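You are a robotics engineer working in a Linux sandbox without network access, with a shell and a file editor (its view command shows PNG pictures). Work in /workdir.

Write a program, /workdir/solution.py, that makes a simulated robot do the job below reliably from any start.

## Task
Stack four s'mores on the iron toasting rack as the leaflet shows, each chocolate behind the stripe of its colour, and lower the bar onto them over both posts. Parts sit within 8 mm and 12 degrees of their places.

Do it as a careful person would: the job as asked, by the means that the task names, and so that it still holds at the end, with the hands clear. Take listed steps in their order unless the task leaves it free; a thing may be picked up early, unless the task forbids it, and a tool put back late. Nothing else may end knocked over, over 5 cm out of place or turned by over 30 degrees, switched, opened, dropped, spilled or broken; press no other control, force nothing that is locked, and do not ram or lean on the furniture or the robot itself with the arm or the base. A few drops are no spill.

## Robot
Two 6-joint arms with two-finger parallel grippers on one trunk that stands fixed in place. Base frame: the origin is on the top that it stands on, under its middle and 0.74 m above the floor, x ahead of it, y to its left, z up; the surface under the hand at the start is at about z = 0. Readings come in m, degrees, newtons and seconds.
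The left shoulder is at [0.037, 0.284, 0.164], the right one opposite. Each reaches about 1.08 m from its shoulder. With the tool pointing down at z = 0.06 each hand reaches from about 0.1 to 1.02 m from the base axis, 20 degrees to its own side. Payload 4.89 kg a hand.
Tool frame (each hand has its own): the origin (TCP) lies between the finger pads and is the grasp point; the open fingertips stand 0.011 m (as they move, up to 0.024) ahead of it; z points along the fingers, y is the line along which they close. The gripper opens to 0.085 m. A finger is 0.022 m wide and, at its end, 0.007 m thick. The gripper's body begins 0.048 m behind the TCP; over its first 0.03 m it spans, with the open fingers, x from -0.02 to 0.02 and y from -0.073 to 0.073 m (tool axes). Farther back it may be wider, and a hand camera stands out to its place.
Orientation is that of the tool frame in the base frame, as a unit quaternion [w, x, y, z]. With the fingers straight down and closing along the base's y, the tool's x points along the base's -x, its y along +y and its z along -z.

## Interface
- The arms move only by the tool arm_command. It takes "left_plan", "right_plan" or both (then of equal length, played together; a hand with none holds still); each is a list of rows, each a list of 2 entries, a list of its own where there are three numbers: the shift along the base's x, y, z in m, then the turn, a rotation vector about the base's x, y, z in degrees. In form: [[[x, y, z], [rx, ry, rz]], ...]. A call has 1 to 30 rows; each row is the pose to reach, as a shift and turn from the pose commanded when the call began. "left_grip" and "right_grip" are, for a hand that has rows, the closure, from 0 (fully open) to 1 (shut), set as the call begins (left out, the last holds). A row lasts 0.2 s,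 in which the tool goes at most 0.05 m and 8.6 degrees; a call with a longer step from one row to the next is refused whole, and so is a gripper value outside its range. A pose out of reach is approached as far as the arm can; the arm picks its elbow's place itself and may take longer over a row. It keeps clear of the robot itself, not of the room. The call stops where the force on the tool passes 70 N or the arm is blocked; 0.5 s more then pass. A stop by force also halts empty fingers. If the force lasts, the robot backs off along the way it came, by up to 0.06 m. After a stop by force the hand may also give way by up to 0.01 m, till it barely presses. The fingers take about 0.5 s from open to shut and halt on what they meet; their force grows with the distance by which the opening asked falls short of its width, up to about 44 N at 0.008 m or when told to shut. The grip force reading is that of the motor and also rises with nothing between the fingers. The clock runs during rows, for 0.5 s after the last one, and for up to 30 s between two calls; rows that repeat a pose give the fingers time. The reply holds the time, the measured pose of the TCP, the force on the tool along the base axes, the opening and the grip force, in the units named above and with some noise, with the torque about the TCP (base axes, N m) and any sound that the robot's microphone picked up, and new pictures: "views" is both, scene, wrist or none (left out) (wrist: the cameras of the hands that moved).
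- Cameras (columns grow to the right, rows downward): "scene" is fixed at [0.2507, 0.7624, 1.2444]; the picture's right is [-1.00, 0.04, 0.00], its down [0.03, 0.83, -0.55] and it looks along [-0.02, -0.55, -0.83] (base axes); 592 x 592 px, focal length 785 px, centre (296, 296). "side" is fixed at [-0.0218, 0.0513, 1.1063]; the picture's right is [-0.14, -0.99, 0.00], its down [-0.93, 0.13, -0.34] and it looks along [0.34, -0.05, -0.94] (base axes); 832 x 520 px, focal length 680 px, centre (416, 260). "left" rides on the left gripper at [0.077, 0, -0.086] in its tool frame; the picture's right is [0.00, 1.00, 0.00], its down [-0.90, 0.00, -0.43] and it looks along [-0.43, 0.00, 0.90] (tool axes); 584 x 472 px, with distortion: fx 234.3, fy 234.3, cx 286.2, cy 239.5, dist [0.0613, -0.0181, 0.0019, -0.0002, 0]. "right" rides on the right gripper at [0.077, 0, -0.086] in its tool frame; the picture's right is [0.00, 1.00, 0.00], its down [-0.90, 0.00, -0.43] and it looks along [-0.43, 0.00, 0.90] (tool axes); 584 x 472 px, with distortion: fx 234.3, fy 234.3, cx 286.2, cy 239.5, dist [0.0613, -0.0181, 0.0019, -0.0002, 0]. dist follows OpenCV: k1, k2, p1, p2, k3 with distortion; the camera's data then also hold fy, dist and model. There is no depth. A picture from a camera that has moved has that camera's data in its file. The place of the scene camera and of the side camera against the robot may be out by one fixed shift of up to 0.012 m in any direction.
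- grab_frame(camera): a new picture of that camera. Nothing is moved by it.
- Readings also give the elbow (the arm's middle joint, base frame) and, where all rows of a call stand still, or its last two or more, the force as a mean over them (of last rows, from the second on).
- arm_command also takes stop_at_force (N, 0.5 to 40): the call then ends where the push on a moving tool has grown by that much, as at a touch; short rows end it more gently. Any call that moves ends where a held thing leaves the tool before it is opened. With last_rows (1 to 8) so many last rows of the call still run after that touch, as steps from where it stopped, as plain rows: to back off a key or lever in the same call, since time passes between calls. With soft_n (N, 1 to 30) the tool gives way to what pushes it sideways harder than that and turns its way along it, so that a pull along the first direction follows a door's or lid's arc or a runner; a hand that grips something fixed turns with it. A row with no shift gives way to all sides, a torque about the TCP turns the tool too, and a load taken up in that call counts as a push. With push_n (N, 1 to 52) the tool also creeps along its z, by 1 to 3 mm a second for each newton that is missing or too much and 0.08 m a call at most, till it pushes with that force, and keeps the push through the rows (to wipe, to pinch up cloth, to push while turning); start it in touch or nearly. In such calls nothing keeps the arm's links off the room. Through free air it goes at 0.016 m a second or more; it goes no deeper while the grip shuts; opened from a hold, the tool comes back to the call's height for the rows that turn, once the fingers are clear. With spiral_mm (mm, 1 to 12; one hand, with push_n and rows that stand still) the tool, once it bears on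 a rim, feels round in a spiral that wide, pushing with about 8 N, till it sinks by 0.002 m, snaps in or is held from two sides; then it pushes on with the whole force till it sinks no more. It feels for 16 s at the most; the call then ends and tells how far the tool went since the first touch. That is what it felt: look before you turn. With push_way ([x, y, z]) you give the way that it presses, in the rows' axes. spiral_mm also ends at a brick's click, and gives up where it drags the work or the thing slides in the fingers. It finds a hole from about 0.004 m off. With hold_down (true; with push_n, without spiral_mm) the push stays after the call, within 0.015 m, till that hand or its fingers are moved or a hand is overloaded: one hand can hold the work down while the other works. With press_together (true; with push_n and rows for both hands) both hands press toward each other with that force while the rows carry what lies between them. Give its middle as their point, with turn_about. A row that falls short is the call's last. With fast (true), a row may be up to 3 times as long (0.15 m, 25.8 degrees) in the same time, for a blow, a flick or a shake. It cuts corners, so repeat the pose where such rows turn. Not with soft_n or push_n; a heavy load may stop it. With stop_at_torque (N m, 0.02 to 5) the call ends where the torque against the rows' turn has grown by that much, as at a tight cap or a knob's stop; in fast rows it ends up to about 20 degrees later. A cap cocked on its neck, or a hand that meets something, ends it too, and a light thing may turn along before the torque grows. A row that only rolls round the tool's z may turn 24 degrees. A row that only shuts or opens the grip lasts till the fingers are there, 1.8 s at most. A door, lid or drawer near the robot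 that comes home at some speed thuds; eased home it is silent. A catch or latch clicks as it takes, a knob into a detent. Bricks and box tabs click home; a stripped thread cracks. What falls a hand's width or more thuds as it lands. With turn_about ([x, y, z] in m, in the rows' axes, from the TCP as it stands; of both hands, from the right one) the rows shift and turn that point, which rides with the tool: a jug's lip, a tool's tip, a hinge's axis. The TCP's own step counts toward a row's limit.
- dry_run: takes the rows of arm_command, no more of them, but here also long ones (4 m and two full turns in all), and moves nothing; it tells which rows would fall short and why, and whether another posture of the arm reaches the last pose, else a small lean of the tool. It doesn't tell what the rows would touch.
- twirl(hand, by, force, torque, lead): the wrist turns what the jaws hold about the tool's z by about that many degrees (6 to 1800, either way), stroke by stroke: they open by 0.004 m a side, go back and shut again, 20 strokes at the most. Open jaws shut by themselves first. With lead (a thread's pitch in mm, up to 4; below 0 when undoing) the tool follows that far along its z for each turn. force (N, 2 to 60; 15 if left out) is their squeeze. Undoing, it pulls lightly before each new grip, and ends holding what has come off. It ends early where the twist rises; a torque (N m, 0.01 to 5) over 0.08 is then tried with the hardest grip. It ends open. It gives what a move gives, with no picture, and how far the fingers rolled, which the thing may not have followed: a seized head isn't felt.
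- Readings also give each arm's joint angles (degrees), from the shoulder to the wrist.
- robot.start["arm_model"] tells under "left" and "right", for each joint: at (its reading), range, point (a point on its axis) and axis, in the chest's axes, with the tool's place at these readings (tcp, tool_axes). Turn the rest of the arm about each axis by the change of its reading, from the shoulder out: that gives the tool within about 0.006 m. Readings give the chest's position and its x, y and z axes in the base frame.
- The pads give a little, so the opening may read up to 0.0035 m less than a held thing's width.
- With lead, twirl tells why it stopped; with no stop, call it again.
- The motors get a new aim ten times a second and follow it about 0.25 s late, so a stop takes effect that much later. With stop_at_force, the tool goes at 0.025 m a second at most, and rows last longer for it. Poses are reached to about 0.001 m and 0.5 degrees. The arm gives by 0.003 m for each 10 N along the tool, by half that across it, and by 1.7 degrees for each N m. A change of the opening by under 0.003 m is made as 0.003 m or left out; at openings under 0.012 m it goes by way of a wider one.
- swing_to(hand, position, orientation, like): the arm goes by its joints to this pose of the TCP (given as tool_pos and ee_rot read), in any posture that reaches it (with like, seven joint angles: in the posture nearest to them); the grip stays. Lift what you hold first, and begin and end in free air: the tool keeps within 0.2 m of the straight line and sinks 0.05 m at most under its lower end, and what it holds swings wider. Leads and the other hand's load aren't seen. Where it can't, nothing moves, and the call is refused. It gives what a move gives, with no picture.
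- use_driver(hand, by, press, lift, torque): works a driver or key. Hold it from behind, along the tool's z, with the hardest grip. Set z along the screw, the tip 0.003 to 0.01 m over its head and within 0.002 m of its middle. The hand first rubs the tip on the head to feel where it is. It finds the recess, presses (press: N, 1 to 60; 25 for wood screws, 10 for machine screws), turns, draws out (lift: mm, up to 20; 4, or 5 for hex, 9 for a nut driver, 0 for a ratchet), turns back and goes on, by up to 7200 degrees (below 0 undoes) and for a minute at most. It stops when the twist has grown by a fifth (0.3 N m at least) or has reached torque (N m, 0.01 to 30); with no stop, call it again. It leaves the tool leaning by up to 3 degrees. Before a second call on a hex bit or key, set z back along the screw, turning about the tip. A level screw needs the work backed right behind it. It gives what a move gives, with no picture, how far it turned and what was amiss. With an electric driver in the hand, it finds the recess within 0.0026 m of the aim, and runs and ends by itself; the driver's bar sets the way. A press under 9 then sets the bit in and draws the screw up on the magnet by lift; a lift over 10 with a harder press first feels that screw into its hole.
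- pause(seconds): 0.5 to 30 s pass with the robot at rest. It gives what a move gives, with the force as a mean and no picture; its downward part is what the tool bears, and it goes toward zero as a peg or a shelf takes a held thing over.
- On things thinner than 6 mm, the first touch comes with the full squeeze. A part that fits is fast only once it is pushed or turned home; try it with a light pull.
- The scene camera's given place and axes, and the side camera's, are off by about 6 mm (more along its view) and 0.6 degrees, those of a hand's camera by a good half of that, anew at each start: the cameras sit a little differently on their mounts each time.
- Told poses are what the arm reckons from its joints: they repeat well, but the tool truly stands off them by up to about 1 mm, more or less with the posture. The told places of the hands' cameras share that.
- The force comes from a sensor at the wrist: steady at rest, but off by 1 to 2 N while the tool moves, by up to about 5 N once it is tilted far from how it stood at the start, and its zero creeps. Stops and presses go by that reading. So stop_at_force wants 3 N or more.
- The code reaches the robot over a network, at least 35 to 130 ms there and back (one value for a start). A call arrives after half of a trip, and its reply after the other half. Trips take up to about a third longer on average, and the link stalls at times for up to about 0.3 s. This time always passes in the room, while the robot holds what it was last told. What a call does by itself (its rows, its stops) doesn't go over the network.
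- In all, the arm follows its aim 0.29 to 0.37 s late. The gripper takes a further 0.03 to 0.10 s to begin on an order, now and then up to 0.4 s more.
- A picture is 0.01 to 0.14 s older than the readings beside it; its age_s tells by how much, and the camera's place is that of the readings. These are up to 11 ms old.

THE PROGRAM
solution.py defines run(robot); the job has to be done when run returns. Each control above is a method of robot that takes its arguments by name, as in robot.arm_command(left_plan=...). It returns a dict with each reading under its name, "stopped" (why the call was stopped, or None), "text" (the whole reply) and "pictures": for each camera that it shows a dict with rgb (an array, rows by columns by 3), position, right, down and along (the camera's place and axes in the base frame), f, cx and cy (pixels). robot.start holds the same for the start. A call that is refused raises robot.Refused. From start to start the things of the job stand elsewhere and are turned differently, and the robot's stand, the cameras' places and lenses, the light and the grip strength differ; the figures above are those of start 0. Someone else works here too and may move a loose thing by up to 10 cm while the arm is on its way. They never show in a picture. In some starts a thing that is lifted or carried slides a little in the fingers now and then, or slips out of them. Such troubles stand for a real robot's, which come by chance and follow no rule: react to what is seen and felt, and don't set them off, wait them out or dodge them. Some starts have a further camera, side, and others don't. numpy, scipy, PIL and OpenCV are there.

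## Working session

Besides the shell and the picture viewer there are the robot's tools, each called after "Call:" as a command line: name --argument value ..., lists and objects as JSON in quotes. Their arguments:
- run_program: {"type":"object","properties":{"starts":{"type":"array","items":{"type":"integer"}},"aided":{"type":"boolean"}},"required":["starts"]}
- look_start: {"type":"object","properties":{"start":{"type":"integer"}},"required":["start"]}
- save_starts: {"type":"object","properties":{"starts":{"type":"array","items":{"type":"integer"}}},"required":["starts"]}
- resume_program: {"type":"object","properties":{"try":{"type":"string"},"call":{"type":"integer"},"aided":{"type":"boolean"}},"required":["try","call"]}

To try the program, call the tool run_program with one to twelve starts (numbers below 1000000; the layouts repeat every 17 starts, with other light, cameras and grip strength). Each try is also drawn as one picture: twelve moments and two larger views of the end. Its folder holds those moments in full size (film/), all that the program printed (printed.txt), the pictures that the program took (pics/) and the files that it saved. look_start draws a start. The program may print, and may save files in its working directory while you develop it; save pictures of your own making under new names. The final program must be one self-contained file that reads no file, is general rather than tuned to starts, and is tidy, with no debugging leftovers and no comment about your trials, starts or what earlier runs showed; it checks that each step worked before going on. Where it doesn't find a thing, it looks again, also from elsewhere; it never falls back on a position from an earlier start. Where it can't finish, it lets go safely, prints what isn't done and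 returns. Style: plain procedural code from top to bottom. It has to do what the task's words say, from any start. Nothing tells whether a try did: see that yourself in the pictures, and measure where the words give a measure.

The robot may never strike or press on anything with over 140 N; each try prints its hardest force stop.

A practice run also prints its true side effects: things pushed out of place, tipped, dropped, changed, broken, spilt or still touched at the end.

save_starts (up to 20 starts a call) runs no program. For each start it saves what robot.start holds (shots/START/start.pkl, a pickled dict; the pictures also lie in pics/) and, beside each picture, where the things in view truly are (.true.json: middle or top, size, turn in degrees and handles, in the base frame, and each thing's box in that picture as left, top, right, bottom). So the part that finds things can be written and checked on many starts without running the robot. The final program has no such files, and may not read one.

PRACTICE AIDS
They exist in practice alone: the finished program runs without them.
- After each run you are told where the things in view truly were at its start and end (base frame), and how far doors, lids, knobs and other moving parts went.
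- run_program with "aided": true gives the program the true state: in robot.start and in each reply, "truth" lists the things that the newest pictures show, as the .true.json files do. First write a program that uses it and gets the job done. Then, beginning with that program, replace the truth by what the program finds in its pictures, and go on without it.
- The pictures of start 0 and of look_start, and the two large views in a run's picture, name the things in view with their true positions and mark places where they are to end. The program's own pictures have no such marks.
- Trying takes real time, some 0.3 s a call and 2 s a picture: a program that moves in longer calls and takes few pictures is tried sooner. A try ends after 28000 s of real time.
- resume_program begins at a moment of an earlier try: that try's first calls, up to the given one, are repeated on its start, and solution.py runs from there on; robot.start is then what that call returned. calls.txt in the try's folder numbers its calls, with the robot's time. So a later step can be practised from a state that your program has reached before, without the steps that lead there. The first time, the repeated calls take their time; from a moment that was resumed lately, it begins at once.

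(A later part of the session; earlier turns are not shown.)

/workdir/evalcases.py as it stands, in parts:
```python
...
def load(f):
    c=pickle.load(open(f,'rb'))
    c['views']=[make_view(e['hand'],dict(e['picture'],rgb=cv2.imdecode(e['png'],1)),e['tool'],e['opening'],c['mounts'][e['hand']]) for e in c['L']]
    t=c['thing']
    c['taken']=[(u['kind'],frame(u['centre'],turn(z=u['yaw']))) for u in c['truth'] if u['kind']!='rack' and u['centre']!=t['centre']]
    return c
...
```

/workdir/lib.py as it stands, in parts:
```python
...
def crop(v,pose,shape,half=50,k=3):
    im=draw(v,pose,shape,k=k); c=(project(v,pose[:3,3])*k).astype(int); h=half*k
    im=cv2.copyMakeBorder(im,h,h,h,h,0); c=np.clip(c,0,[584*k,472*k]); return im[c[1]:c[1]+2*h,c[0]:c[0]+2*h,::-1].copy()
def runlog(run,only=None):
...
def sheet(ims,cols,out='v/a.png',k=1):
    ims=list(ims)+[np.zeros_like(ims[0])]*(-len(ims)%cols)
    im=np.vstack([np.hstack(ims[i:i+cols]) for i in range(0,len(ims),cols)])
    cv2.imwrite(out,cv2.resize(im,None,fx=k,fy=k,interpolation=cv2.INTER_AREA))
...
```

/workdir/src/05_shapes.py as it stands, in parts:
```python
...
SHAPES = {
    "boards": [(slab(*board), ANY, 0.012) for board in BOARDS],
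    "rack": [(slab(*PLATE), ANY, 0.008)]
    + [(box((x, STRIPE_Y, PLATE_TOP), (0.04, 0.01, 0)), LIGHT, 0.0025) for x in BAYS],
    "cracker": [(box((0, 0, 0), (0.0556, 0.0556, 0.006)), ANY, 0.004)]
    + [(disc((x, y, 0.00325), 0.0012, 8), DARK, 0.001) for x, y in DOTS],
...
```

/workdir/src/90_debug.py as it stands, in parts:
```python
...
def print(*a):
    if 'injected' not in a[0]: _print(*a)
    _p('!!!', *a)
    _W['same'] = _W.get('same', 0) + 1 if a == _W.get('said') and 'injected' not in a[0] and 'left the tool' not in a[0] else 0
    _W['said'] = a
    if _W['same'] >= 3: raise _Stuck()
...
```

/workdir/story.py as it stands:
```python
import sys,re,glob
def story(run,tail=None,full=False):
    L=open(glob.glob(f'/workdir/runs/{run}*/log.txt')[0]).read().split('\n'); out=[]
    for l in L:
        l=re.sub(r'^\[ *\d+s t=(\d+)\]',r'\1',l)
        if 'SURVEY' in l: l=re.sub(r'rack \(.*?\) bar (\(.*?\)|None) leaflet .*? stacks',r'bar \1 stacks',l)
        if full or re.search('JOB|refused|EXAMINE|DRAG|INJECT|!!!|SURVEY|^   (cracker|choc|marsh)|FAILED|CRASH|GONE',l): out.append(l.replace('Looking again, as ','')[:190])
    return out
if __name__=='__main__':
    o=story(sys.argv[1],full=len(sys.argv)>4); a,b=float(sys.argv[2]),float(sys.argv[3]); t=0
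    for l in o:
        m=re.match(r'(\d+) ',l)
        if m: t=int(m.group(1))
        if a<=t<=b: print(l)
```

Call:
run_program --starts '[165,166,167,168,169,170,171,172]' --aided false

```text
start 165: the program ran to its end; ended at 803 s after 362 calls; force stops 0; side effects: none; picture: runs/044_start165/film.png
truly, at the start (base frame, m): iron toasting rack middle [0.271, -0.002, 0.038], turned -91.0 degrees; graham cracker middle [0.334, 0.263, 0.018], turned -102.0 degrees; graham cracker middle [0.339, 0.351, 0.018], turned -88.0 degrees; graham cracker middle [0.246, 0.276, 0.018], turned -86.0 degrees; graham cracker middle [0.253, 0.359, 0.018], turned -91.0 degrees; graham cracker middle [0.337, -0.26, 0.018], turned -94.0 degrees; graham cracker middle [0.34, -0.338, 0.018], turned -86.0 degrees; graham cracker middle [0.253, -0.275, 0.018], turned -85.0 degrees; graham cracker middle [0.256, -0.36, 0.018], turned -84.0 degrees; milk chocolate square middle [0.435, 0.121, 0.019], turned -90.0 degrees; white chocolate square middle [0.435, 0.267, 0.019], turned -90.0 degrees; milk chocolate square middle [0.433, 0.183, 0.019], turned -93.0 degrees; white chocolate square middle [0.433, 0.324, 0.019], turned -87.0 degrees; marshmallow middle [0.148, -0.018, 0.015], turned -73.0 degrees; marshmallow middle [0.441, -0.1, 0.023], turned 8.0 degrees; marshmallow middle [0.469, 0.038, 0.015], turned -144.0 degrees
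truly, at the end (base frame, m): iron toasting rack middle [0.271, -0.002, 0.038], turned -91.0 degrees; graham cracker middle [0.276, -0.042, 0.009], turned 89.0 degrees; graham cracker middle [0.275, -0.122, 0.009], turned 179.0 degrees; graham cracker middle [0.276, -0.043, 0.052], turned 179.0 degrees; graham cracker middle [0.277, 0.117, 0.052], turned 179.0 degrees; graham cracker middle [0.278, 0.118, 0.009], turned -91.0 degrees; graham cracker middle [0.277, 0.038, 0.009], turned 89.0 degrees; graham cracker middle [0.275, -0.122, 0.052], turned 179.0 degrees; graham cracker middle [0.277, 0.037, 0.052], turned 179.0 degrees; milk chocolate square middle [0.278, 0.118, 0.016], turned 0.0 degrees; white chocolate square middle [0.278, 0.038, 0.016], turned -92.0 degrees; milk chocolate square middle [0.276, -0.042, 0.016], turned 179.0 degrees; white chocolate square middle [0.275, -0.123, 0.016], turned 179.0 degrees; marshmallow middle [0.275, -0.122, 0.034], turned 15.0 degrees; marshmallow middle [0.276, 0.038, 0.034], turned 109.0 degrees; marshmallow middle [0.278, 0.118, 0.034], turned -56.0 degrees
The four s'mores are stacked and the bar is on them.

start 166: the program ran to its end; ended at 785 s after 353 calls; force stops 0; side effects: none; picture: runs/044_start166/film.png
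truly, at the start (base frame, m): iron toasting rack middle [0.198, -0.014, 0.038], turned -78.0 degrees; graham cracker middle [0.34, 0.277, 0.018], turned -94.0 degrees; graham cracker middle [0.341, 0.359, 0.018], turned -89.0 degrees; graham cracker middle [0.259, 0.274, 0.018], turned -93.0 degrees; graham cracker middle [0.257, 0.367, 0.018], turned -88.0 degrees; graham cracker middle [0.338, -0.273, 0.018], turned -88.0 degrees; graham cracker middle [0.342, -0.362, 0.018], turned -90.0 degrees; graham cracker middle [0.253, -0.283, 0.018], turned -82.0 degrees; graham cracker middle [0.253, -0.359, 0.018], turned -91.0 degrees; milk chocolate square middle [0.435, 0.12, 0.019], turned -90.0 degrees; white chocolate square middle [0.435, 0.267, 0.019], turned -90.0 degrees; milk chocolate square middle [0.435, 0.193, 0.019], turned -90.0 degrees; white chocolate square middle [0.435, 0.34, 0.019], turned -90.0 degrees; marshmallow middle [0.429, 0.022, 0.015], turned 21.0 degrees; marshmallow middle [0.525, -0.323, 0.015], turned 119.0 degrees; marshmallow middle [0.407, -0.035, 0.015], turned 101.0 degrees
truly, at the end (base frame, m): iron toasting rack middle [0.198, -0.014, 0.038], turned -78.0 degrees; graham cracker middle [0.211, -0.052, 0.009], turned 102.0 degrees; graham cracker middle [0.228, -0.131, 0.009], turned 12.0 degrees; graham cracker middle [0.211, -0.053, 0.052], turned -168.0 degrees; graham cracker middle [0.195, 0.024, 0.052], turned -169.0 degrees; graham cracker middle [0.195, 0.026, 0.009], turned -168.0 degrees; graham cracker middle [0.178, 0.104, 0.009], turned 101.0 degrees; graham cracker middle [0.228, -0.131, 0.052], turned -78.0 degrees; graham cracker middle [0.178, 0.104, 0.052], turned -168.0 degrees; milk chocolate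 square middle [0.178, 0.104, 0.016], turned 12.0 degrees; white chocolate square middle [0.229, -0.131, 0.016], turned -168.0 degrees; milk chocolate square middle [0.212, -0.052, 0.016], turned -168.0 degrees; white chocolate square middle [0.196, 0.026, 0.016], turned -168.0 degrees; marshmallow middle [0.212, -0.053, 0.034], turned -63.0 degrees; marshmallow middle [0.195, 0.025, 0.034], turned 41.0 degrees; marshmallow middle [0.229, -0.131, 0.034], turned 17.0 degrees
The four s'mores are stacked and the bar is on them.

start 167: the program ran to its end; ended at 1089 s after 476 calls; force stops 0; side effects: none; picture: runs/044_start167/film.png
truly, at the start (base frame, m): iron toasting rack middle [0.199, 0.07, 0.038], turned -65.0 degrees; graham cracker middle [0.343, 0.359, 0.018], turned -92.0 degrees; graham cracker middle [0.343, 0.465, 0.018], turned -82.0 degrees; graham cracker middle [0.253, 0.371, 0.018], turned -88.0 degrees; graham cracker middle [0.255, 0.456, 0.018], turned -86.0 degrees; graham cracker middle [0.332, -0.179, 0.018], turned -92.0 degrees; graham cracker middle [0.34, -0.259, 0.018], turned -90.0 degrees; graham cracker middle [0.255, -0.181, 0.018], turned -96.0 degrees; graham cracker middle [0.253, -0.259, 0.018], turned -91.0 degrees; milk chocolate square middle [0.435, 0.22, 0.019], turned -90.0 degrees; white chocolate square middle [0.435, 0.375, 0.019], turned -89.0 degrees; milk chocolate square middle [0.435, 0.287, 0.019], turned -92.0 degrees; white chocolate square middle [0.435, 0.44, 0.019], turned -90.0 degrees; marshmallow middle [0.43, -0.129, 0.023], turned -62.0 degrees; marshmallow middle [0.44, 0.099, 0.015], turned 108.0 degrees; marshmallow middle [0.505, -0.204, 0.015], turned 16.0 degrees
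truly, at the end (base frame, m): iron toasting rack middle [0.199, 0.07, 0.038], turned -65.0 degrees; graham cracker middle [0.153, 0.18, 0.009], turned -154.0 degrees; graham cracker middle [0.221, 0.036, 0.052], turned -65.0 degrees; graham cracker middle [0.255, -0.037, 0.052], turned -155.0 degrees; graham cracker middle [0.153, 0.18, 0.052], turned -155.0 degrees; graham cracker middle [0.187, 0.108, 0.009], turned -155.0 degrees; graham cracker middle [0.221, 0.035, 0.009], turned -155.0 degrees; graham cracker middle [0.254, -0.036, 0.009], turned 115.0 degrees; graham cracker middle [0.188, 0.107, 0.052], turned -155.0 degrees; milk chocolate square middle [0.221, 0.036, 0.016], turned -154.0 degrees; white chocolate square middle [0.256, -0.036, 0.016], turned -154.0 degrees; milk chocolate square middle [0.153, 0.18, 0.016], turned -156.0 degrees; white chocolate square middle [0.188, 0.108, 0.016], turned -155.0 degrees; marshmallow middle [0.255, -0.036, 0.034], turned -127.0 degrees; marshmallow middle [0.186, 0.108, 0.034], turned 57.0 degrees; marshmallow middle [0.221, 0.036, 0.034], turned -47.0 degrees
Looking again, as the arm was stopped in row 16 (right hand): the held thing left the tool; the commanded pose is now the measured one.
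Looking again, as the marshmallow is not where it was.
Looking again, as the arm was stopped in row 5 (right hand): the held thing left the tool; the commanded pose is now the measured one.
The four s'mores are stacked and the bar is on them.

start 168: the program ran to its end; ended at 812 s after 355 calls; force stops 0; side effects: none; picture: runs/044_start168/film.png
truly, at the start (base frame, m): iron toasting rack middle [0.221, -0.007, 0.038], turned -99.0 degrees; graham cracker middle [0.345, 0.279, 0.018], turned -95.0 degrees; graham cracker middle [0.332, 0.366, 0.018], turned -87.0 degrees; graham cracker middle [0.257, 0.275, 0.018], turned -82.0 degrees; graham cracker middle [0.247, 0.358, 0.018], turned -94.0 degrees; graham cracker middle [0.34, -0.273, 0.018], turned -89.0 degrees; graham cracker middle [0.341, -0.359, 0.018], turned -89.0 degrees; graham cracker middle [0.247, -0.282, 0.018], turned -86.0 degrees; graham cracker middle [0.251, -0.362, 0.018], turned -90.0 degrees; milk chocolate square middle [0.435, 0.121, 0.019], turned -90.0 degrees; white chocolate square middle [0.437, 0.271, 0.019], turned -95.0 degrees; milk chocolate square middle [0.435, 0.194, 0.019], turned -90.0 degrees; white chocolate square middle [0.433, 0.331, 0.019], turned -86.0 degrees; marshmallow middle [0.46, -0.021, 0.015], turned -20.0 degrees; marshmallow middle [0.512, -0.286, 0.015], turned 91.0 degrees; marshmallow middle [0.205, -0.473, 0.015], turned -42.0 degrees
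truly, at the end (base frame, m): iron toasting rack middle [0.221, -0.007, 0.038], turned -99.0 degrees; graham cracker middle [0.22, -0.047, 0.009], turned -99.0 degrees; graham cracker middle [0.207, -0.126, 0.009], turned 170.0 degrees; graham cracker middle [0.207, -0.126, 0.052], turned -9.0 degrees; graham cracker middle [0.245, 0.11, 0.052], turned 171.0 degrees; graham cracker middle [0.245, 0.111, 0.009], turned -9.0 degrees; graham cracker middle [0.232, 0.032, 0.009], turned -99.0 degrees; graham cracker middle [0.22, -0.046, 0.052], turned -9.0 degrees; graham cracker middle [0.232, 0.032, 0.052], turned -9.0 degrees; milk chocolate square middle [0.221, -0.047, 0.016], turned -9.0 degrees; white chocolate square middle [0.233, 0.032, 0.016], turned -99.0 degrees; milk chocolate square middle [0.246, 0.111, 0.016], turned -9.0 degrees; white chocolate square middle [0.207, -0.126, 0.016], turned 81.0 degrees; marshmallow middle [0.233, 0.032, 0.034], turned 68.0 degrees; marshmallow middle [0.22, -0.048, 0.034], turned 173.0 degrees; marshmallow middle [0.247, 0.112, 0.034], turned -133.0 degrees
The four s'mores are stacked and the bar is on them.

start 169: the program ran to its end; ended at 927 s after 399 calls; force stops 0; side effects: none; picture: runs/044_start169/film.png
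truly, at the start (base frame, m): iron toasting rack middle [0.277, -0.016, 0.038], turned -88.0 degrees; graham cracker middle [0.344, 0.262, 0.018], turned -93.0 degrees; graham cracker middle [0.336, 0.365, 0.018], turned -87.0 degrees; graham cracker middle [0.262, 0.266, 0.018], turned -86.0 degrees; graham cracker middle [0.252, 0.345, 0.018], turned -86.0 degrees; graham cracker middle [0.341, -0.271, 0.018], turned -92.0 degrees; graham cracker middle [0.341, -0.356, 0.018], turned -83.0 degrees; graham cracker middle [0.255, -0.277, 0.018], turned -87.0 degrees; graham cracker middle [0.252, -0.363, 0.018], turned -87.0 degrees; milk chocolate square middle [0.435, 0.12, 0.019], turned -90.0 degrees; white chocolate square middle [0.436, 0.253, 0.019], turned -84.0 degrees; milk chocolate square middle [0.435, 0.193, 0.019], turned -90.0 degrees; white chocolate square middle [0.435, 0.34, 0.019], turned -90.0 degrees; marshmallow middle [0.128, -0.071, 0.015], turned -124.0 degrees; marshmallow middle [0.43, -0.029, 0.015], turned 33.0 degrees; marshmallow middle [0.527, -0.05, 0.015], turned -118.0 degrees
truly, at the end (base frame, m): iron toasting rack middle [0.277, -0.016, 0.038], turned -88.0 degrees; graham cracker middle [0.281, 0.025, 0.009], turned 92.0 degrees; graham cracker middle [0.285, -0.136, 0.009], turned -178.0 degrees; graham cracker middle [0.278, 0.103, 0.052], turned -178.0 degrees; graham cracker middle [0.282, -0.058, 0.052], turned -178.0 degrees; graham cracker middle [0.278, 0.104, 0.009], turned 2.0 degrees; graham cracker middle [0.283, -0.056, 0.009], turned -88.0 degrees; graham cracker middle [0.285, -0.136, 0.052], turned -88.0 degrees; graham cracker middle [0.281, 0.022, 0.052], turned -178.0 degrees; milk chocolate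 square middle [0.279, 0.104, 0.016], turned 3.0 degrees; white chocolate square middle [0.287, -0.136, 0.016], turned 92.0 degrees; milk chocolate square middle [0.284, -0.056, 0.016], turned -178.0 degrees; white chocolate square middle [0.282, 0.024, 0.016], turned -178.0 degrees; marshmallow middle [0.284, -0.137, 0.034], turned 29.0 degrees; marshmallow middle [0.279, 0.023, 0.034], turned -60.0 degrees; marshmallow middle [0.277, 0.105, 0.034], turned -31.0 degrees
Looking again, as the marshmallow is not where it was.
The four s'mores are stacked and the bar is on them.

start 170: the program ran to its end; ended at 791 s after 354 calls; force stops 0; side effects: none; picture: runs/044_start170/film.png
truly, at the start (base frame, m): iron toasting rack middle [0.254, -0.007, 0.038], turned -90.0 degrees; graham cracker middle [0.341, 0.271, 0.018], turned -92.0 degrees; graham cracker middle [0.338, 0.362, 0.018], turned -94.0 degrees; graham cracker middle [0.26, 0.283, 0.018], turned -88.0 degrees; graham cracker middle [0.261, 0.372, 0.018], turned -94.0 degrees; graham cracker middle [0.34, -0.267, 0.018], turned -84.0 degrees; graham cracker middle [0.337, -0.372, 0.018], turned -88.0 degrees; graham cracker middle [0.253, -0.28, 0.018], turned -93.0 degrees; graham cracker middle [0.255, -0.362, 0.018], turned -88.0 degrees; milk chocolate square middle [0.435, 0.12, 0.019], turned -90.0 degrees; white chocolate square middle [0.432, 0.28, 0.019], turned -89.0 degrees; milk chocolate square middle [0.435, 0.193, 0.019], turned -90.0 degrees; white chocolate square middle [0.433, 0.336, 0.019], turned -87.0 degrees; marshmallow middle [0.158, -0.08, 0.015], turned 146.0 degrees; marshmallow middle [0.438, -0.06, 0.015], turned -95.0 degrees; marshmallow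 middle [0.53, -0.433, 0.015], turned 53.0 degrees
truly, at the end (base frame, m): iron toasting rack middle [0.254, -0.007, 0.038], turned -90.0 degrees; graham cracker middle [0.258, 0.032, 0.009], turned 0.0 degrees; graham cracker middle [0.259, -0.127, 0.009], turned 90.0 degrees; graham cracker middle [0.259, -0.048, 0.052], turned -180.0 degrees; graham cracker middle [0.259, 0.112, 0.052], turned -180.0 degrees; graham cracker middle [0.259, 0.113, 0.009], turned 0.0 degrees; graham cracker middle [0.259, -0.047, 0.009], turned 90.0 degrees; graham cracker middle [0.259, -0.127, 0.052], turned -180.0 degrees; graham cracker middle [0.259, 0.033, 0.052], turned 180.0 degrees; milk chocolate square middle [0.258, 0.113, 0.016], turned 0.0 degrees; white chocolate square middle [0.259, -0.127, 0.016], turned -180.0 degrees; milk chocolate square middle [0.258, -0.047, 0.016], turned 180.0 degrees; white chocolate square middle [0.259, 0.033, 0.016], turned -90.0 degrees; marshmallow middle [0.259, -0.047, 0.034], turned 25.0 degrees; marshmallow middle [0.258, 0.113, 0.034], turned -5.0 degrees; marshmallow middle [0.258, 0.033, 0.034], turned 136.0 degrees
The four s'mores are stacked and the bar is on them.

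start 171: the program ran to its end; ended at 775 s after 339 calls; force stops 0; side effects: none; picture: runs/044_start171/film.png
truly, at the start (base frame, m): iron toasting rack middle [0.229, -0.001, 0.038], turned -103.0 degrees; graham cracker middle [0.341, 0.273, 0.018], turned -99.0 degrees; graham cracker middle [0.341, 0.359, 0.018], turned -89.0 degrees; graham cracker middle [0.248, 0.282, 0.018], turned -93.0 degrees; graham cracker middle [0.26, 0.37, 0.018], turned -89.0 degrees; graham cracker middle [0.341, -0.271, 0.018], turned -92.0 degrees; graham cracker middle [0.348, -0.35, 0.018], turned -88.0 degrees; graham cracker middle [0.253, -0.271, 0.018], turned -88.0 degrees; graham cracker middle [0.271, -0.366, 0.018], turned -96.0 degrees; milk chocolate square middle [0.435, 0.121, 0.019], turned -90.0 degrees; white chocolate square middle [0.435, 0.267, 0.019], turned -90.0 degrees; milk chocolate square middle [0.437, 0.201, 0.019], turned -86.0 degrees; white chocolate square middle [0.436, 0.329, 0.019], turned -87.0 degrees; marshmallow middle [0.451, 0.042, 0.015], turned -178.0 degrees; marshmallow middle [0.442, -0.47, 0.015], turned -35.0 degrees; marshmallow middle [0.457, -0.046, 0.015], turned -160.0 degrees
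truly, at the end (base frame, m): iron toasting rack middle [0.229, -0.001, 0.038], turned -103.0 degrees; graham cracker middle [0.225, -0.042, 0.009], turned -104.0 degrees; graham cracker middle [0.206, -0.119, 0.009], turned -13.0 degrees; graham cracker middle [0.206, -0.12, 0.052], turned -14.0 degrees; graham cracker middle [0.262, 0.114, 0.052], turned 167.0 degrees; graham cracker middle [0.261, 0.114, 0.009], turned -13.0 degrees; graham cracker middle [0.243, 0.036, 0.009], turned -14.0 degrees; graham cracker middle [0.242, 0.037, 0.052], turned -13.0 degrees; graham cracker middle [0.225, -0.042, 0.052], turned -13.0 degrees; milk chocolate square middle [0.263, 0.114, 0.016], turned -13.0 degrees; white chocolate square middle [0.244, 0.036, 0.016], turned -14.0 degrees; milk chocolate square middle [0.225, -0.041, 0.016], turned -13.0 degrees; white chocolate square middle [0.207, -0.119, 0.016], turned -13.0 degrees; marshmallow middle [0.242, 0.037, 0.034], turned -105.0 degrees; marshmallow middle [0.224, -0.041, 0.034], turned 39.0 degrees; marshmallow middle [0.261, 0.115, 0.034], turned -87.0 degrees
The four s'mores are stacked and the bar is on them.

start 172: the program ran to its end; ended at 849 s after 372 calls; force stops 0; side effects: none; picture: runs/044_start172/film.png
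truly, at the start (base frame, m): iron toasting rack middle [0.27, 0.1, 0.038], turned -90.0 degrees; graham cracker middle [0.347, 0.363, 0.018], turned -94.0 degrees; graham cracker middle [0.339, 0.461, 0.018], turned -104.0 degrees; graham cracker middle [0.252, 0.371, 0.018], turned -106.0 degrees; graham cracker middle [0.257, 0.449, 0.018], turned -91.0 degrees; graham cracker middle [0.334, -0.166, 0.018], turned -94.0 degrees; graham cracker middle [0.342, -0.263, 0.018], turned -97.0 degrees; graham cracker middle [0.246, -0.167, 0.018], turned -87.0 degrees; graham cracker middle [0.253, -0.259, 0.018], turned -91.0 degrees; milk chocolate square middle [0.434, 0.236, 0.019], turned -87.0 degrees; white chocolate square middle [0.433, 0.352, 0.019], turned -94.0 degrees; milk chocolate square middle [0.435, 0.294, 0.019], turned -90.0 degrees; white chocolate square middle [0.436, 0.412, 0.019], turned -91.0 degrees; marshmallow middle [0.476, -0.002, 0.019], turned 17.0 degrees; marshmallow middle [0.149, -0.064, 0.015], turned 167.0 degrees; marshmallow middle [0.068, -0.205, 0.015], turned -129.0 degrees
truly, at the end (base frame, m): iron toasting rack middle [0.27, 0.1, 0.038], turned -90.0 degrees; graham cracker middle [0.275, 0.22, 0.009], turned -90.0 degrees; graham cracker middle [0.275, 0.14, 0.052], turned 0.0 degrees; graham cracker middle [0.275, -0.021, 0.052], turned 180.0 degrees; graham cracker middle [0.275, 0.219, 0.052], turned 180.0 degrees; graham cracker middle [0.275, -0.02, 0.009], turned 90.0 degrees; graham cracker middle [0.275, 0.06, 0.009], turned -90.0 degrees; graham cracker middle [0.275, 0.141, 0.009], turned 0.0 degrees; graham cracker middle [0.275, 0.06, 0.052], turned -180.0 degrees; milk chocolate square middle [0.275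, 0.06, 0.016], turned 91.0 degrees; white chocolate square middle [0.276, -0.02, 0.016], turned 90.0 degrees; milk chocolate square middle [0.274, 0.221, 0.016], turned 1.0 degrees; white chocolate square middle [0.275, 0.139, 0.016], turned 89.0 degrees; marshmallow middle [0.274, 0.222, 0.034], turned 107.0 degrees; marshmallow middle [0.274, -0.019, 0.034], turned -122.0 degrees; marshmallow middle [0.274, 0.061, 0.034], turned 23.0 degrees
The four s'mores are stacked and the bar is on them.
```

```bash
cd /workdir; for s in 167 169; do echo == $s; python3 story.py 044_start$s 0 2000 | grep -v "^   " | cut -c1-170 | grep -A3 -B2 '!!!'; done; grep -h "FORCE\|SHORT\|STOP" runs/044*/log.txt | cut -c1-200; grep -h "final ends\|JOB.* bar " runs/044*/log.txt | cut -c1-200
```

```text
== 167
84 JOB right cracker (339.3,-258.5,18.2 yaw -0.1 tilt 0) -> bay 2 (220.3,36.1,9.2 yaw -64.6 tilt 0) lean 0 hold [-0.  0. 17.]
143 JOB right cracker (332.0,-178.5,18.2 yaw -1.4 tilt 0) -> bay 3 (254.6,-36.2,9.2 yaw -64.6 tilt 0) lean 0 hold [-0.  0. 17.]
161 !!! the arm was stopped in row 16 (right hand): the held thing left the tool; the commanded pose is now the measured one.
235 EXAMINE cracker [ 318.2 -127.3   14.4] views 28 32 (318.3,-127.2,12.8 yaw 18.6 tilt 21) 
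235 SURVEY to view 32 bar (368.4,99.6,0.0 yaw 92.0 tilt 0) stacks [0, 0, 1, 0] loose 15 missing [0, 0, 0] 
235 JOB right cracker (318.3,-127.2,12.8 yaw 109.1 tilt 21) -> bay 1 (186.4,107.9,9.2 yaw 115.4 tilt 0) lean 12 hold [-4.1  0.  18.9]
--
623 JOB left marshmallow (461.4,-293.8,14.9 yaw -84.4 tilt 85) -> bay 0 (151.9,180.1,34.5 yaw -64.6 tilt 0) lean 48 hold [13.5  0.  12.2]
634   see FAILED 96 [-0.1 -6.6  0. ] like 0.76 
634 !!! the marshmallow is not where it was.
706 EXAMINE marshmallow [ 461.  -294.6   15.8] views 105 109 (460.7,-294.5,15.5 yaw 16.7 tilt 89) 
706 SURVEY to view 109 bar (368.2,99.1,0.0 yaw 92.0 tilt 0) stacks [2, 3, 3, 3] loose 5 missing [0, 0, 0] 
706 JOB right marshmallow (460.7,-294.5,15.5 yaw 92.0 tilt 89) -> bay 0 (151.8,180.1,34.5 yaw 145.4 tilt 0) lean 48 hold [-13.5   0.   12.2]
726 !!! the arm was stopped in row 5 (right hand): the held thing left the tool; the commanded pose is now the measured one.
804 EXAMINE marshmallow [ 460.3 -294.8   16.1] views 119 123 (459.9,-294.8,15.6 yaw 26.9 tilt 88) 
804 SURVEY to view 123 bar (368.2,99.5,0.0 yaw 92.0 tilt 0) stacks [2, 3, 3, 3] loose 5 missing [0, 0, 0] 
804 JOB right marshmallow (459.9,-294.8,15.6 yaw -87.7 tilt 88) -> bay 0 (151.7,180.0,34.5 yaw -64.6 tilt 0) lean 48 hold [13.5  0.  12.2]
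--
1028 SURVEY to view 159 bar (368.4,99.5,0.0 yaw 92.0 tilt 0) stacks [4, 4, 4, 4] loose 0 missing [0, 0, 0] 
1036 JOB right bar (368.4,99.5,0.0 yaw 92.0 tilt 0) -> bay None (203.3,72.2,56.0 yaw 115.4 tilt 0) lean 0 hold [-0.   0.  29.6]
1089 !!! The four s'mores are stacked and the bar is on them.
== 169
486 JOB right marshmallow (439.2,-123.4,23.0 yaw -1.8 tilt 0) -> bay 3 (285.0,-136.0,34.5 yaw -88.3 tilt 0) lean 0 hold [-0.   0.  18.2]
496   see FAILED 70 [-1.5 -0.5  0. ] like 0.24 
496 !!! the marshmallow is not where it was.
562 EXAMINE marshmallow [ 435.4 -154.    23. ] views 79 83 (435.8,-153.9,23.0 yaw 8.1 tilt 0) 
562 SURVEY to view 83 bar (364.9,9.2,0.0 yaw 90.7 tilt 0) stacks [3, 3, 2, 2] loose 6 missing [0, 0, 0] 
562 JOB right marshmallow (435.8,-153.9,23.0 yaw 8.1 tilt 0) -> bay 2 (282.7,-55.9,34.5 yaw -88.3 tilt 0) lean 0 hold [-0.   0.  18.2]
--
847 SURVEY to view 131 bar (364.8,9.3,0.0 yaw 90.7 tilt 0) stacks [4, 4, 4, 4] loose 0 missing [0, 0, 0] 
855 JOB left bar (364.8,9.3,0.0 yaw 90.7 tilt 0) -> bay None (281.3,-15.8,56.0 yaw 91.7 tilt 0) lean 0 hold [-0.   0.  37.6]
927 !!! The four s'mores are stacked and the bar is on them.
[ 286s t=157]   STOP stopped in row 16 (right hand): the held thing left the tool; the commanded pose is now the measured one [('left', [0.3602, 0.5003, 0.5498], [0.4, -0.2, -0.3]), ('right', [0.2755,
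[ 764s t=724]   STOP stopped in row 5 (right hand): the held thing left the tool; the commanded pose is now the measured one [('left', [0.36, 0.5002, 0.55], [0.5, -0.1, 1.1]), ('right', [0.4599, -0.28
[ 783s t=715] JOB left bar (362.8,-7.5,0.0 yaw 88.6 tilt 0) -> bay None (276.0,-2.4,56.0 yaw 89.1 tilt 0) lean 0 hold [-0.   0.  29.6]
[ 845s t=795]   final ends [ 1.9 -0.3  0.4  1.9 -0.4  0.4]
[ 806s t=735] JOB right bar (341.0,22.8,0.0 yaw 83.7 tilt 0) -> bay None (203.5,-13.7,56.0 yaw 101.9 tilt 0) lean 0 hold [-0.   0.  29.6]
[ 838s t=777]   final ends [ 0.7  0.4 -0.2  0.7  0.5 -0.1]
[1016s t=1036] JOB right bar (368.4,99.5,0.0 yaw 92.0 tilt 0) -> bay None (203.3,72.2,56.0 yaw 115.4 tilt 0) lean 0 hold [-0.   0.  29.6]
[1049s t=1078]   final ends [ 0.6 -2.  -0.3  0.6 -0.6 -1. ]
[ 784s t=743] JOB left bar (351.7,17.7,0.0 yaw 96.2 tilt 0) -> bay None (226.4,-8.0,56.0 yaw 80.8 tilt 0) lean 0 hold [-0.   0.  29.6]
[ 831s t=803]   final ends [-0.  -0.6  1.5 -0.   0.1  1.4]
[ 893s t=855] JOB left bar (364.8,9.3,0.0 yaw 90.7 tilt 0) -> bay None (281.3,-15.8,56.0 yaw 91.7 tilt 0) lean 0 hold [-0.   0.  37.6]
[ 939s t=917]   final ends [-0.4 -0.3  0.2 -0.4 -1.2  0.2]
[ 782s t=741] JOB right bar (347.8,-8.9,0.0 yaw 95.5 tilt 0) -> bay None (258.2,-6.5,56.0 yaw 90.0 tilt 0) lean 12 hold [-5.   0.  31.4]
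[ 815s t=783]   final ends [-0.2  0.4  2.6 -0.2 -0.3  2.6]
[ 777s t=712] JOB left bar (361.5,18.6,0.0 yaw 87.1 tilt 0) -> bay None (233.3,-2.9,56.0 yaw 76.6 tilt 0) lean 0 hold [-0.   0.  29.6]
[ 816s t=767]   final ends [ 0.4 -1.7 -0.2  0.4 -1.8 -0.4]
[ 903s t=801] JOB left bar (364.8,121.1,0.0 yaw 86.7 tilt 0) -> bay None (273.8,100.4,56.0 yaw 90.1 tilt 0) lean 0 hold [-0.   0.  29.6]
[ 936s t=841]   final ends [ 0.9 -1.4  0.9  0.9 -1.5  0.9]
```

```bash
cd /workdir && cat > /tmp/a.py <<'EOF'
import glob,cv2,numpy as np,json
ims=[]
for d in sorted(glob.glob('/workdir/runs/028_start*'))+sorted(glob.glob('/workdir/runs/044_start*')):
    f=sorted(glob.glob(d+'/pics/*.png'))[-1]
    im=cv2.imread(f); j=json.load(open(f[:-3]+'json'))
    im=im[75:195,50:530]
    cv2.putText(im,d[-3:],(2,14),0,0.5,(0,255,255),1)
    ims.append(im)
ims+= [np.zeros_like(ims[0])]*(-len(ims)%3)
cv2.imwrite('/workdir/v/a.png',np.vstack([np.hstack(ims[i:i+3]) for i in range(0,len(ims),3)]))
EOF
python3 - < /tmp/a.py
```

```text
(no output)
```

View /workdir/v/a.png

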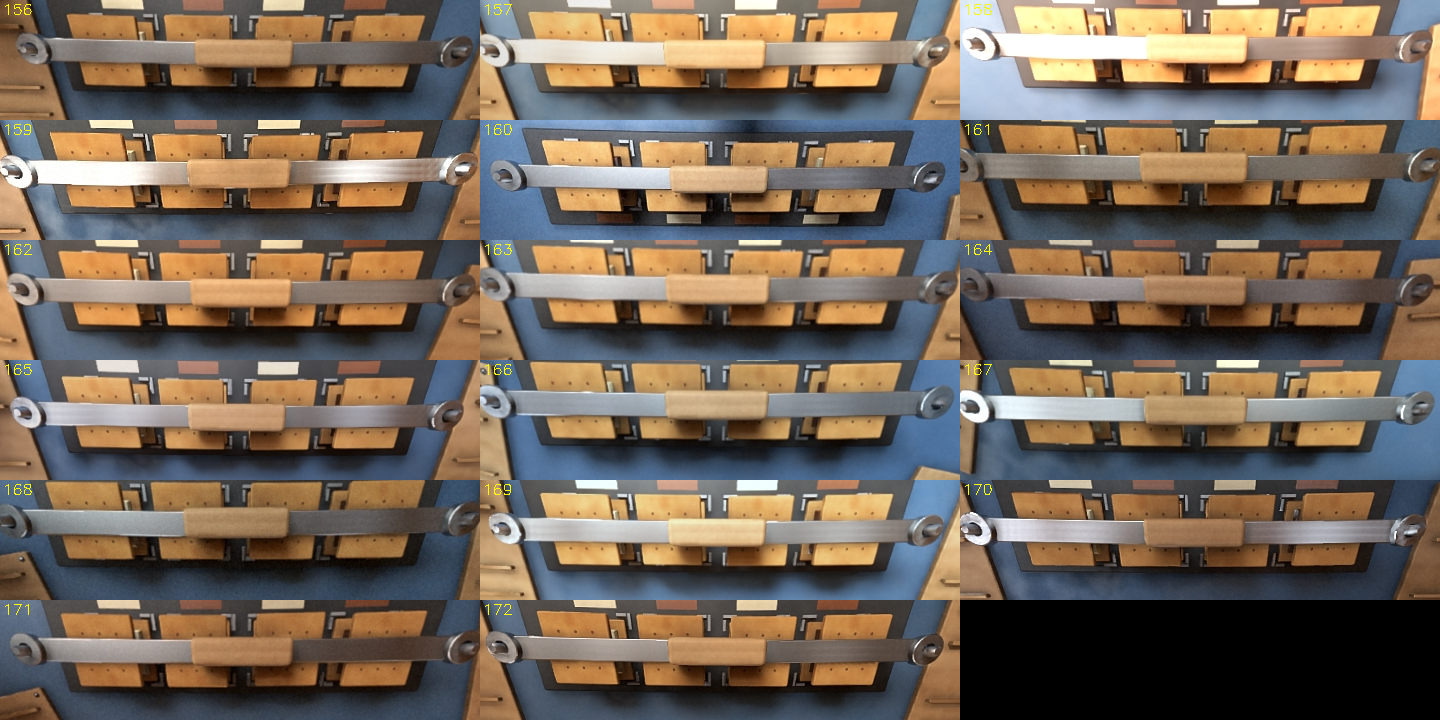

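```bash
cd /workdir && python3 story.py 044_start167 620 870 f | cut -c1-200; python3 story.py 044_start169 845 930 f | cut -c1-200
```

```text
620   lowered: left -0.1  off [ 0.   0.1 -0.1] F [0.9, 0.4, 1.2] T [-0.05, 0.12, -0.01]
623   see 95 [-0.8 -1.2  0. ] yaw 0.0 like 0.77 
623 JOB left marshmallow (461.4,-293.8,14.9 yaw -84.4 tilt 85) -> bay 0 (151.9,180.1,34.5 yaw -64.6 tilt 0) lean 48 hold [13.5  0.  12.2]
634   soft 29.4
634   see 96 [-0.3 -7.3  0. ] yaw -5.1 like 0.75 
634   see FAILED 96 [-0.1 -6.6  0. ] like 0.76 
634 !!! the marshmallow is not where it was.
706 EXAMINE marshmallow [ 461.  -294.6   15.8] views 105 109 (460.7,-294.5,15.5 yaw 16.7 tilt 89) 
706 SURVEY to view 109 bar (368.2,99.1,0.0 yaw 92.0 tilt 0) stacks [2, 3, 3, 3] loose 5 missing [0, 0, 0] 
   marshmallow (460.7,-294.5,15.5 yaw 16.7 tilt 89) 120
706 JOB right marshmallow (460.7,-294.5,15.5 yaw 92.0 tilt 89) -> bay 0 (151.8,180.1,34.5 yaw 145.4 tilt 0) lean 48 hold [-13.5   0.   12.2]
717   soft 28.2
717   see 109 [-0.6 -0.6  0. ] yaw 1.3 like 0.83 
717   see 109 [-0.4 -0.2  0. ] yaw 0.7 like 0.84 
723   lowered: left -0.2  off [ 0.2  0.4 -0.2] F [-1.3, -1.4, 0.0] T [0.15, -0.15, 0.12]
723   see 110 [ 0.2 -0.4  0. ] yaw -1.6 like 0.81 
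724   gripped 28.2 0.0288 1.7 F [-1.4, -1.4, -0.1]
724   carry rows 37 hover 25 top 100
724   STOP stopped in row 5 (right hand): the held thing left the tool; the commanded pose is now the measured one [('left', [0.36, 0.5002, 0.55], [0.5, -0.1, 1.1]), ('right', [0.4599, -0.28
726 !!! the arm was stopped in row 5 (right hand): the held thing left the tool; the commanded pose is now the measured one.
736   lowered: left 0.5  off [0.3 0.2 0.5] F [-1.8, -1.8, 1.1] T [0.11, -0.18, 0.13]
804 EXAMINE marshmallow [ 460.3 -294.8   16.1] views 119 123 (459.9,-294.8,15.6 yaw 26.9 tilt 88) 
804 SURVEY to view 123 bar (368.2,99.5,0.0 yaw 92.0 tilt 0) stacks [2, 3, 3, 3] loose 5 missing [0, 0, 0] 
   marshmallow (459.9,-294.8,15.6 yaw 26.9 tilt 88) 114
804 JOB right marshmallow (459.9,-294.8,15.6 yaw -87.7 tilt 88) -> bay 0 (151.7,180.0,34.5 yaw -64.6 tilt 0) lean 48 hold [13.5  0.  12.2]
818   soft 27.8
818   see 123 [-0.1  1.5  0. ] yaw 0.2 like 0.92 
818   see 123 [-0.   0.8  0. ] yaw 0.2 like 0.94 
824   lowered: left 0.6  off [ 0.4 -0.2  0.6] F [-1.2, -1.8, -0.4] T [0.15, -0.12, 0.07]
824   see 124 [0.1 0.2 0. ] yaw -0.3 like 0.93 
826   gripped 27.8 0.0285 1.8 F [-1.2, -1.9, -0.1]
826   carry rows 33 hover 25 top 100
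835   in hand 125 [0. 0. 0.] tilt 0.1 like 0.75 grip 2.2 
835   rack [-0.1  0.6  0. ] -0.03 like 0.86
839   lowered: left 0.0  off [ 0.2 -0.5  0. ] F [1.6, 2.8, 1.7] T [-0.19, 0.19, 0.31]
842   see 126 [-0.1 -0.6  0. ] yaw 0.0 like 0.98 
868 SURVEY to view 135 bar (368.3,99.4,0.0 yaw 92.0 tilt 0) stacks [3, 3, 3, 3] loose 4 missing [0, 0, 0] 
847 SURVEY to view 131 bar (364.8,9.3,0.0 yaw 90.7 tilt 0) stacks [4, 4, 4, 4] loose 0 missing [0, 0, 0] 
855 JOB left bar (364.8,9.3,0.0 yaw 90.7 tilt 0) -> bay None (281.3,-15.8,56.0 yaw 91.7 tilt 0) lean 0 hold [-0.   0.  37.6]
865   rack [-0.7 -0.1  0. ] -0.09 like 0.90
868   eyes 132 [-0.4  0.4 -0.4  0.1] like 0.76 0.80
881   see 133 [-0.6 -0.9  0. ] yaw -0.1 like 0.71 
887   lowered: left -0.1  off [ 0.3 -0.3 -0.1] F [0.2, -0.2, 0.8] T [-0.01, 0.04, 0.02]
887   see 134 [0. 0. 0.] yaw 0.0 like 0.61 
889   gripped 8.0 0.02 43.8 F [-0.8, 0.0, 0.8]
889   carry rows 11 hover 40 top 134
892   rack [-0.5 -0.1  0. ] -0.04 like 0.91
896   lowered: left 0.1  off [-0.5 -0.2  0.1] F [-1.1, -0.3, -1.3] T [0.01, -0.16, 0.02]
896   bar off [-0.2  1.   0.3 -0.2 -0.  -0.1]
897   bar off [ 0.3 -0.  -0.3  0.3 -1.  -0.7]
898   bar off [ 0.5 -1.3 -1.2  0.4  0.7  0.8]
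899   bar off [-0.1  0.8  0.9 -0.1 -0.2 -0.6]
900   bar off [ 0.1 -1.   0.4  0.1  1.   0.4]
902   bar off [ 0.3  1.  -1.4  0.3 -0.1  0.6]
906   lowered: left 0.0  off [-0.1 -0.2  0. ] F [0.1, -0.8, -1.4] T [0.1, 0.01, 0.02]
906   bar off [-0.6  0.1 65.2 -0.6 -0.9 64.8]
908   lowered: left 0.1  off [ 0.1 -0.2  0.1] F [-0.2, -0.3, -1.5] T [0.03, -0.03, 0.01]
917   rack [-0.2 -0.1  0. ] -0.09 like 0.90
917   final ends [-0.4 -0.3  0.2 -0.4 -1.2  0.2]
917 bar_is_on True
927 !!! The four s'mores are stacked and the bar is on them.
927 end max MB 271 cpu 101.308509388
```

```bash
cd /workdir && cat > /tmp/a.py <<'EOF'
from lib import *
V,w=runlog('044_start167',only=lambda i,e: i in (96,109,110,111,123,124,125))
ims=[]
for v in V:
    if v is None: continue
    for n in v['notes']:
        if n[0]=='again':
            ims.append(crop(v,n[2],SHAPES['marshmallow'],half=60,k=2)); print(v['id'],n[2][:3,3]*1e3,n[2][:3,2])
sheet(ims,4)
EOF
python3 - < /tmp/a.py
```

```text
96 [ 461.4  -293.77   14.86] [-0.1   0.99  0.08]
96 [ 461.21 -293.94   14.97] [-0.09  0.99  0.1 ]
109 [ 460.69 -294.53   15.54] [-0.04  1.    0.01]
109 [ 460.61 -294.64   15.46] [-0.03  1.    0.03]
110 [ 460.18 -294.8    15.46] [-0.05  1.    0.03]
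123 [ 459.92 -294.81   15.6 ] [-0.04  1.    0.04]
123 [ 459.91 -294.53   15.51] [-0.04  1.    0.01]
124 [ 459.86 -293.7    15.51] [-0.05  1.    0.01]
```

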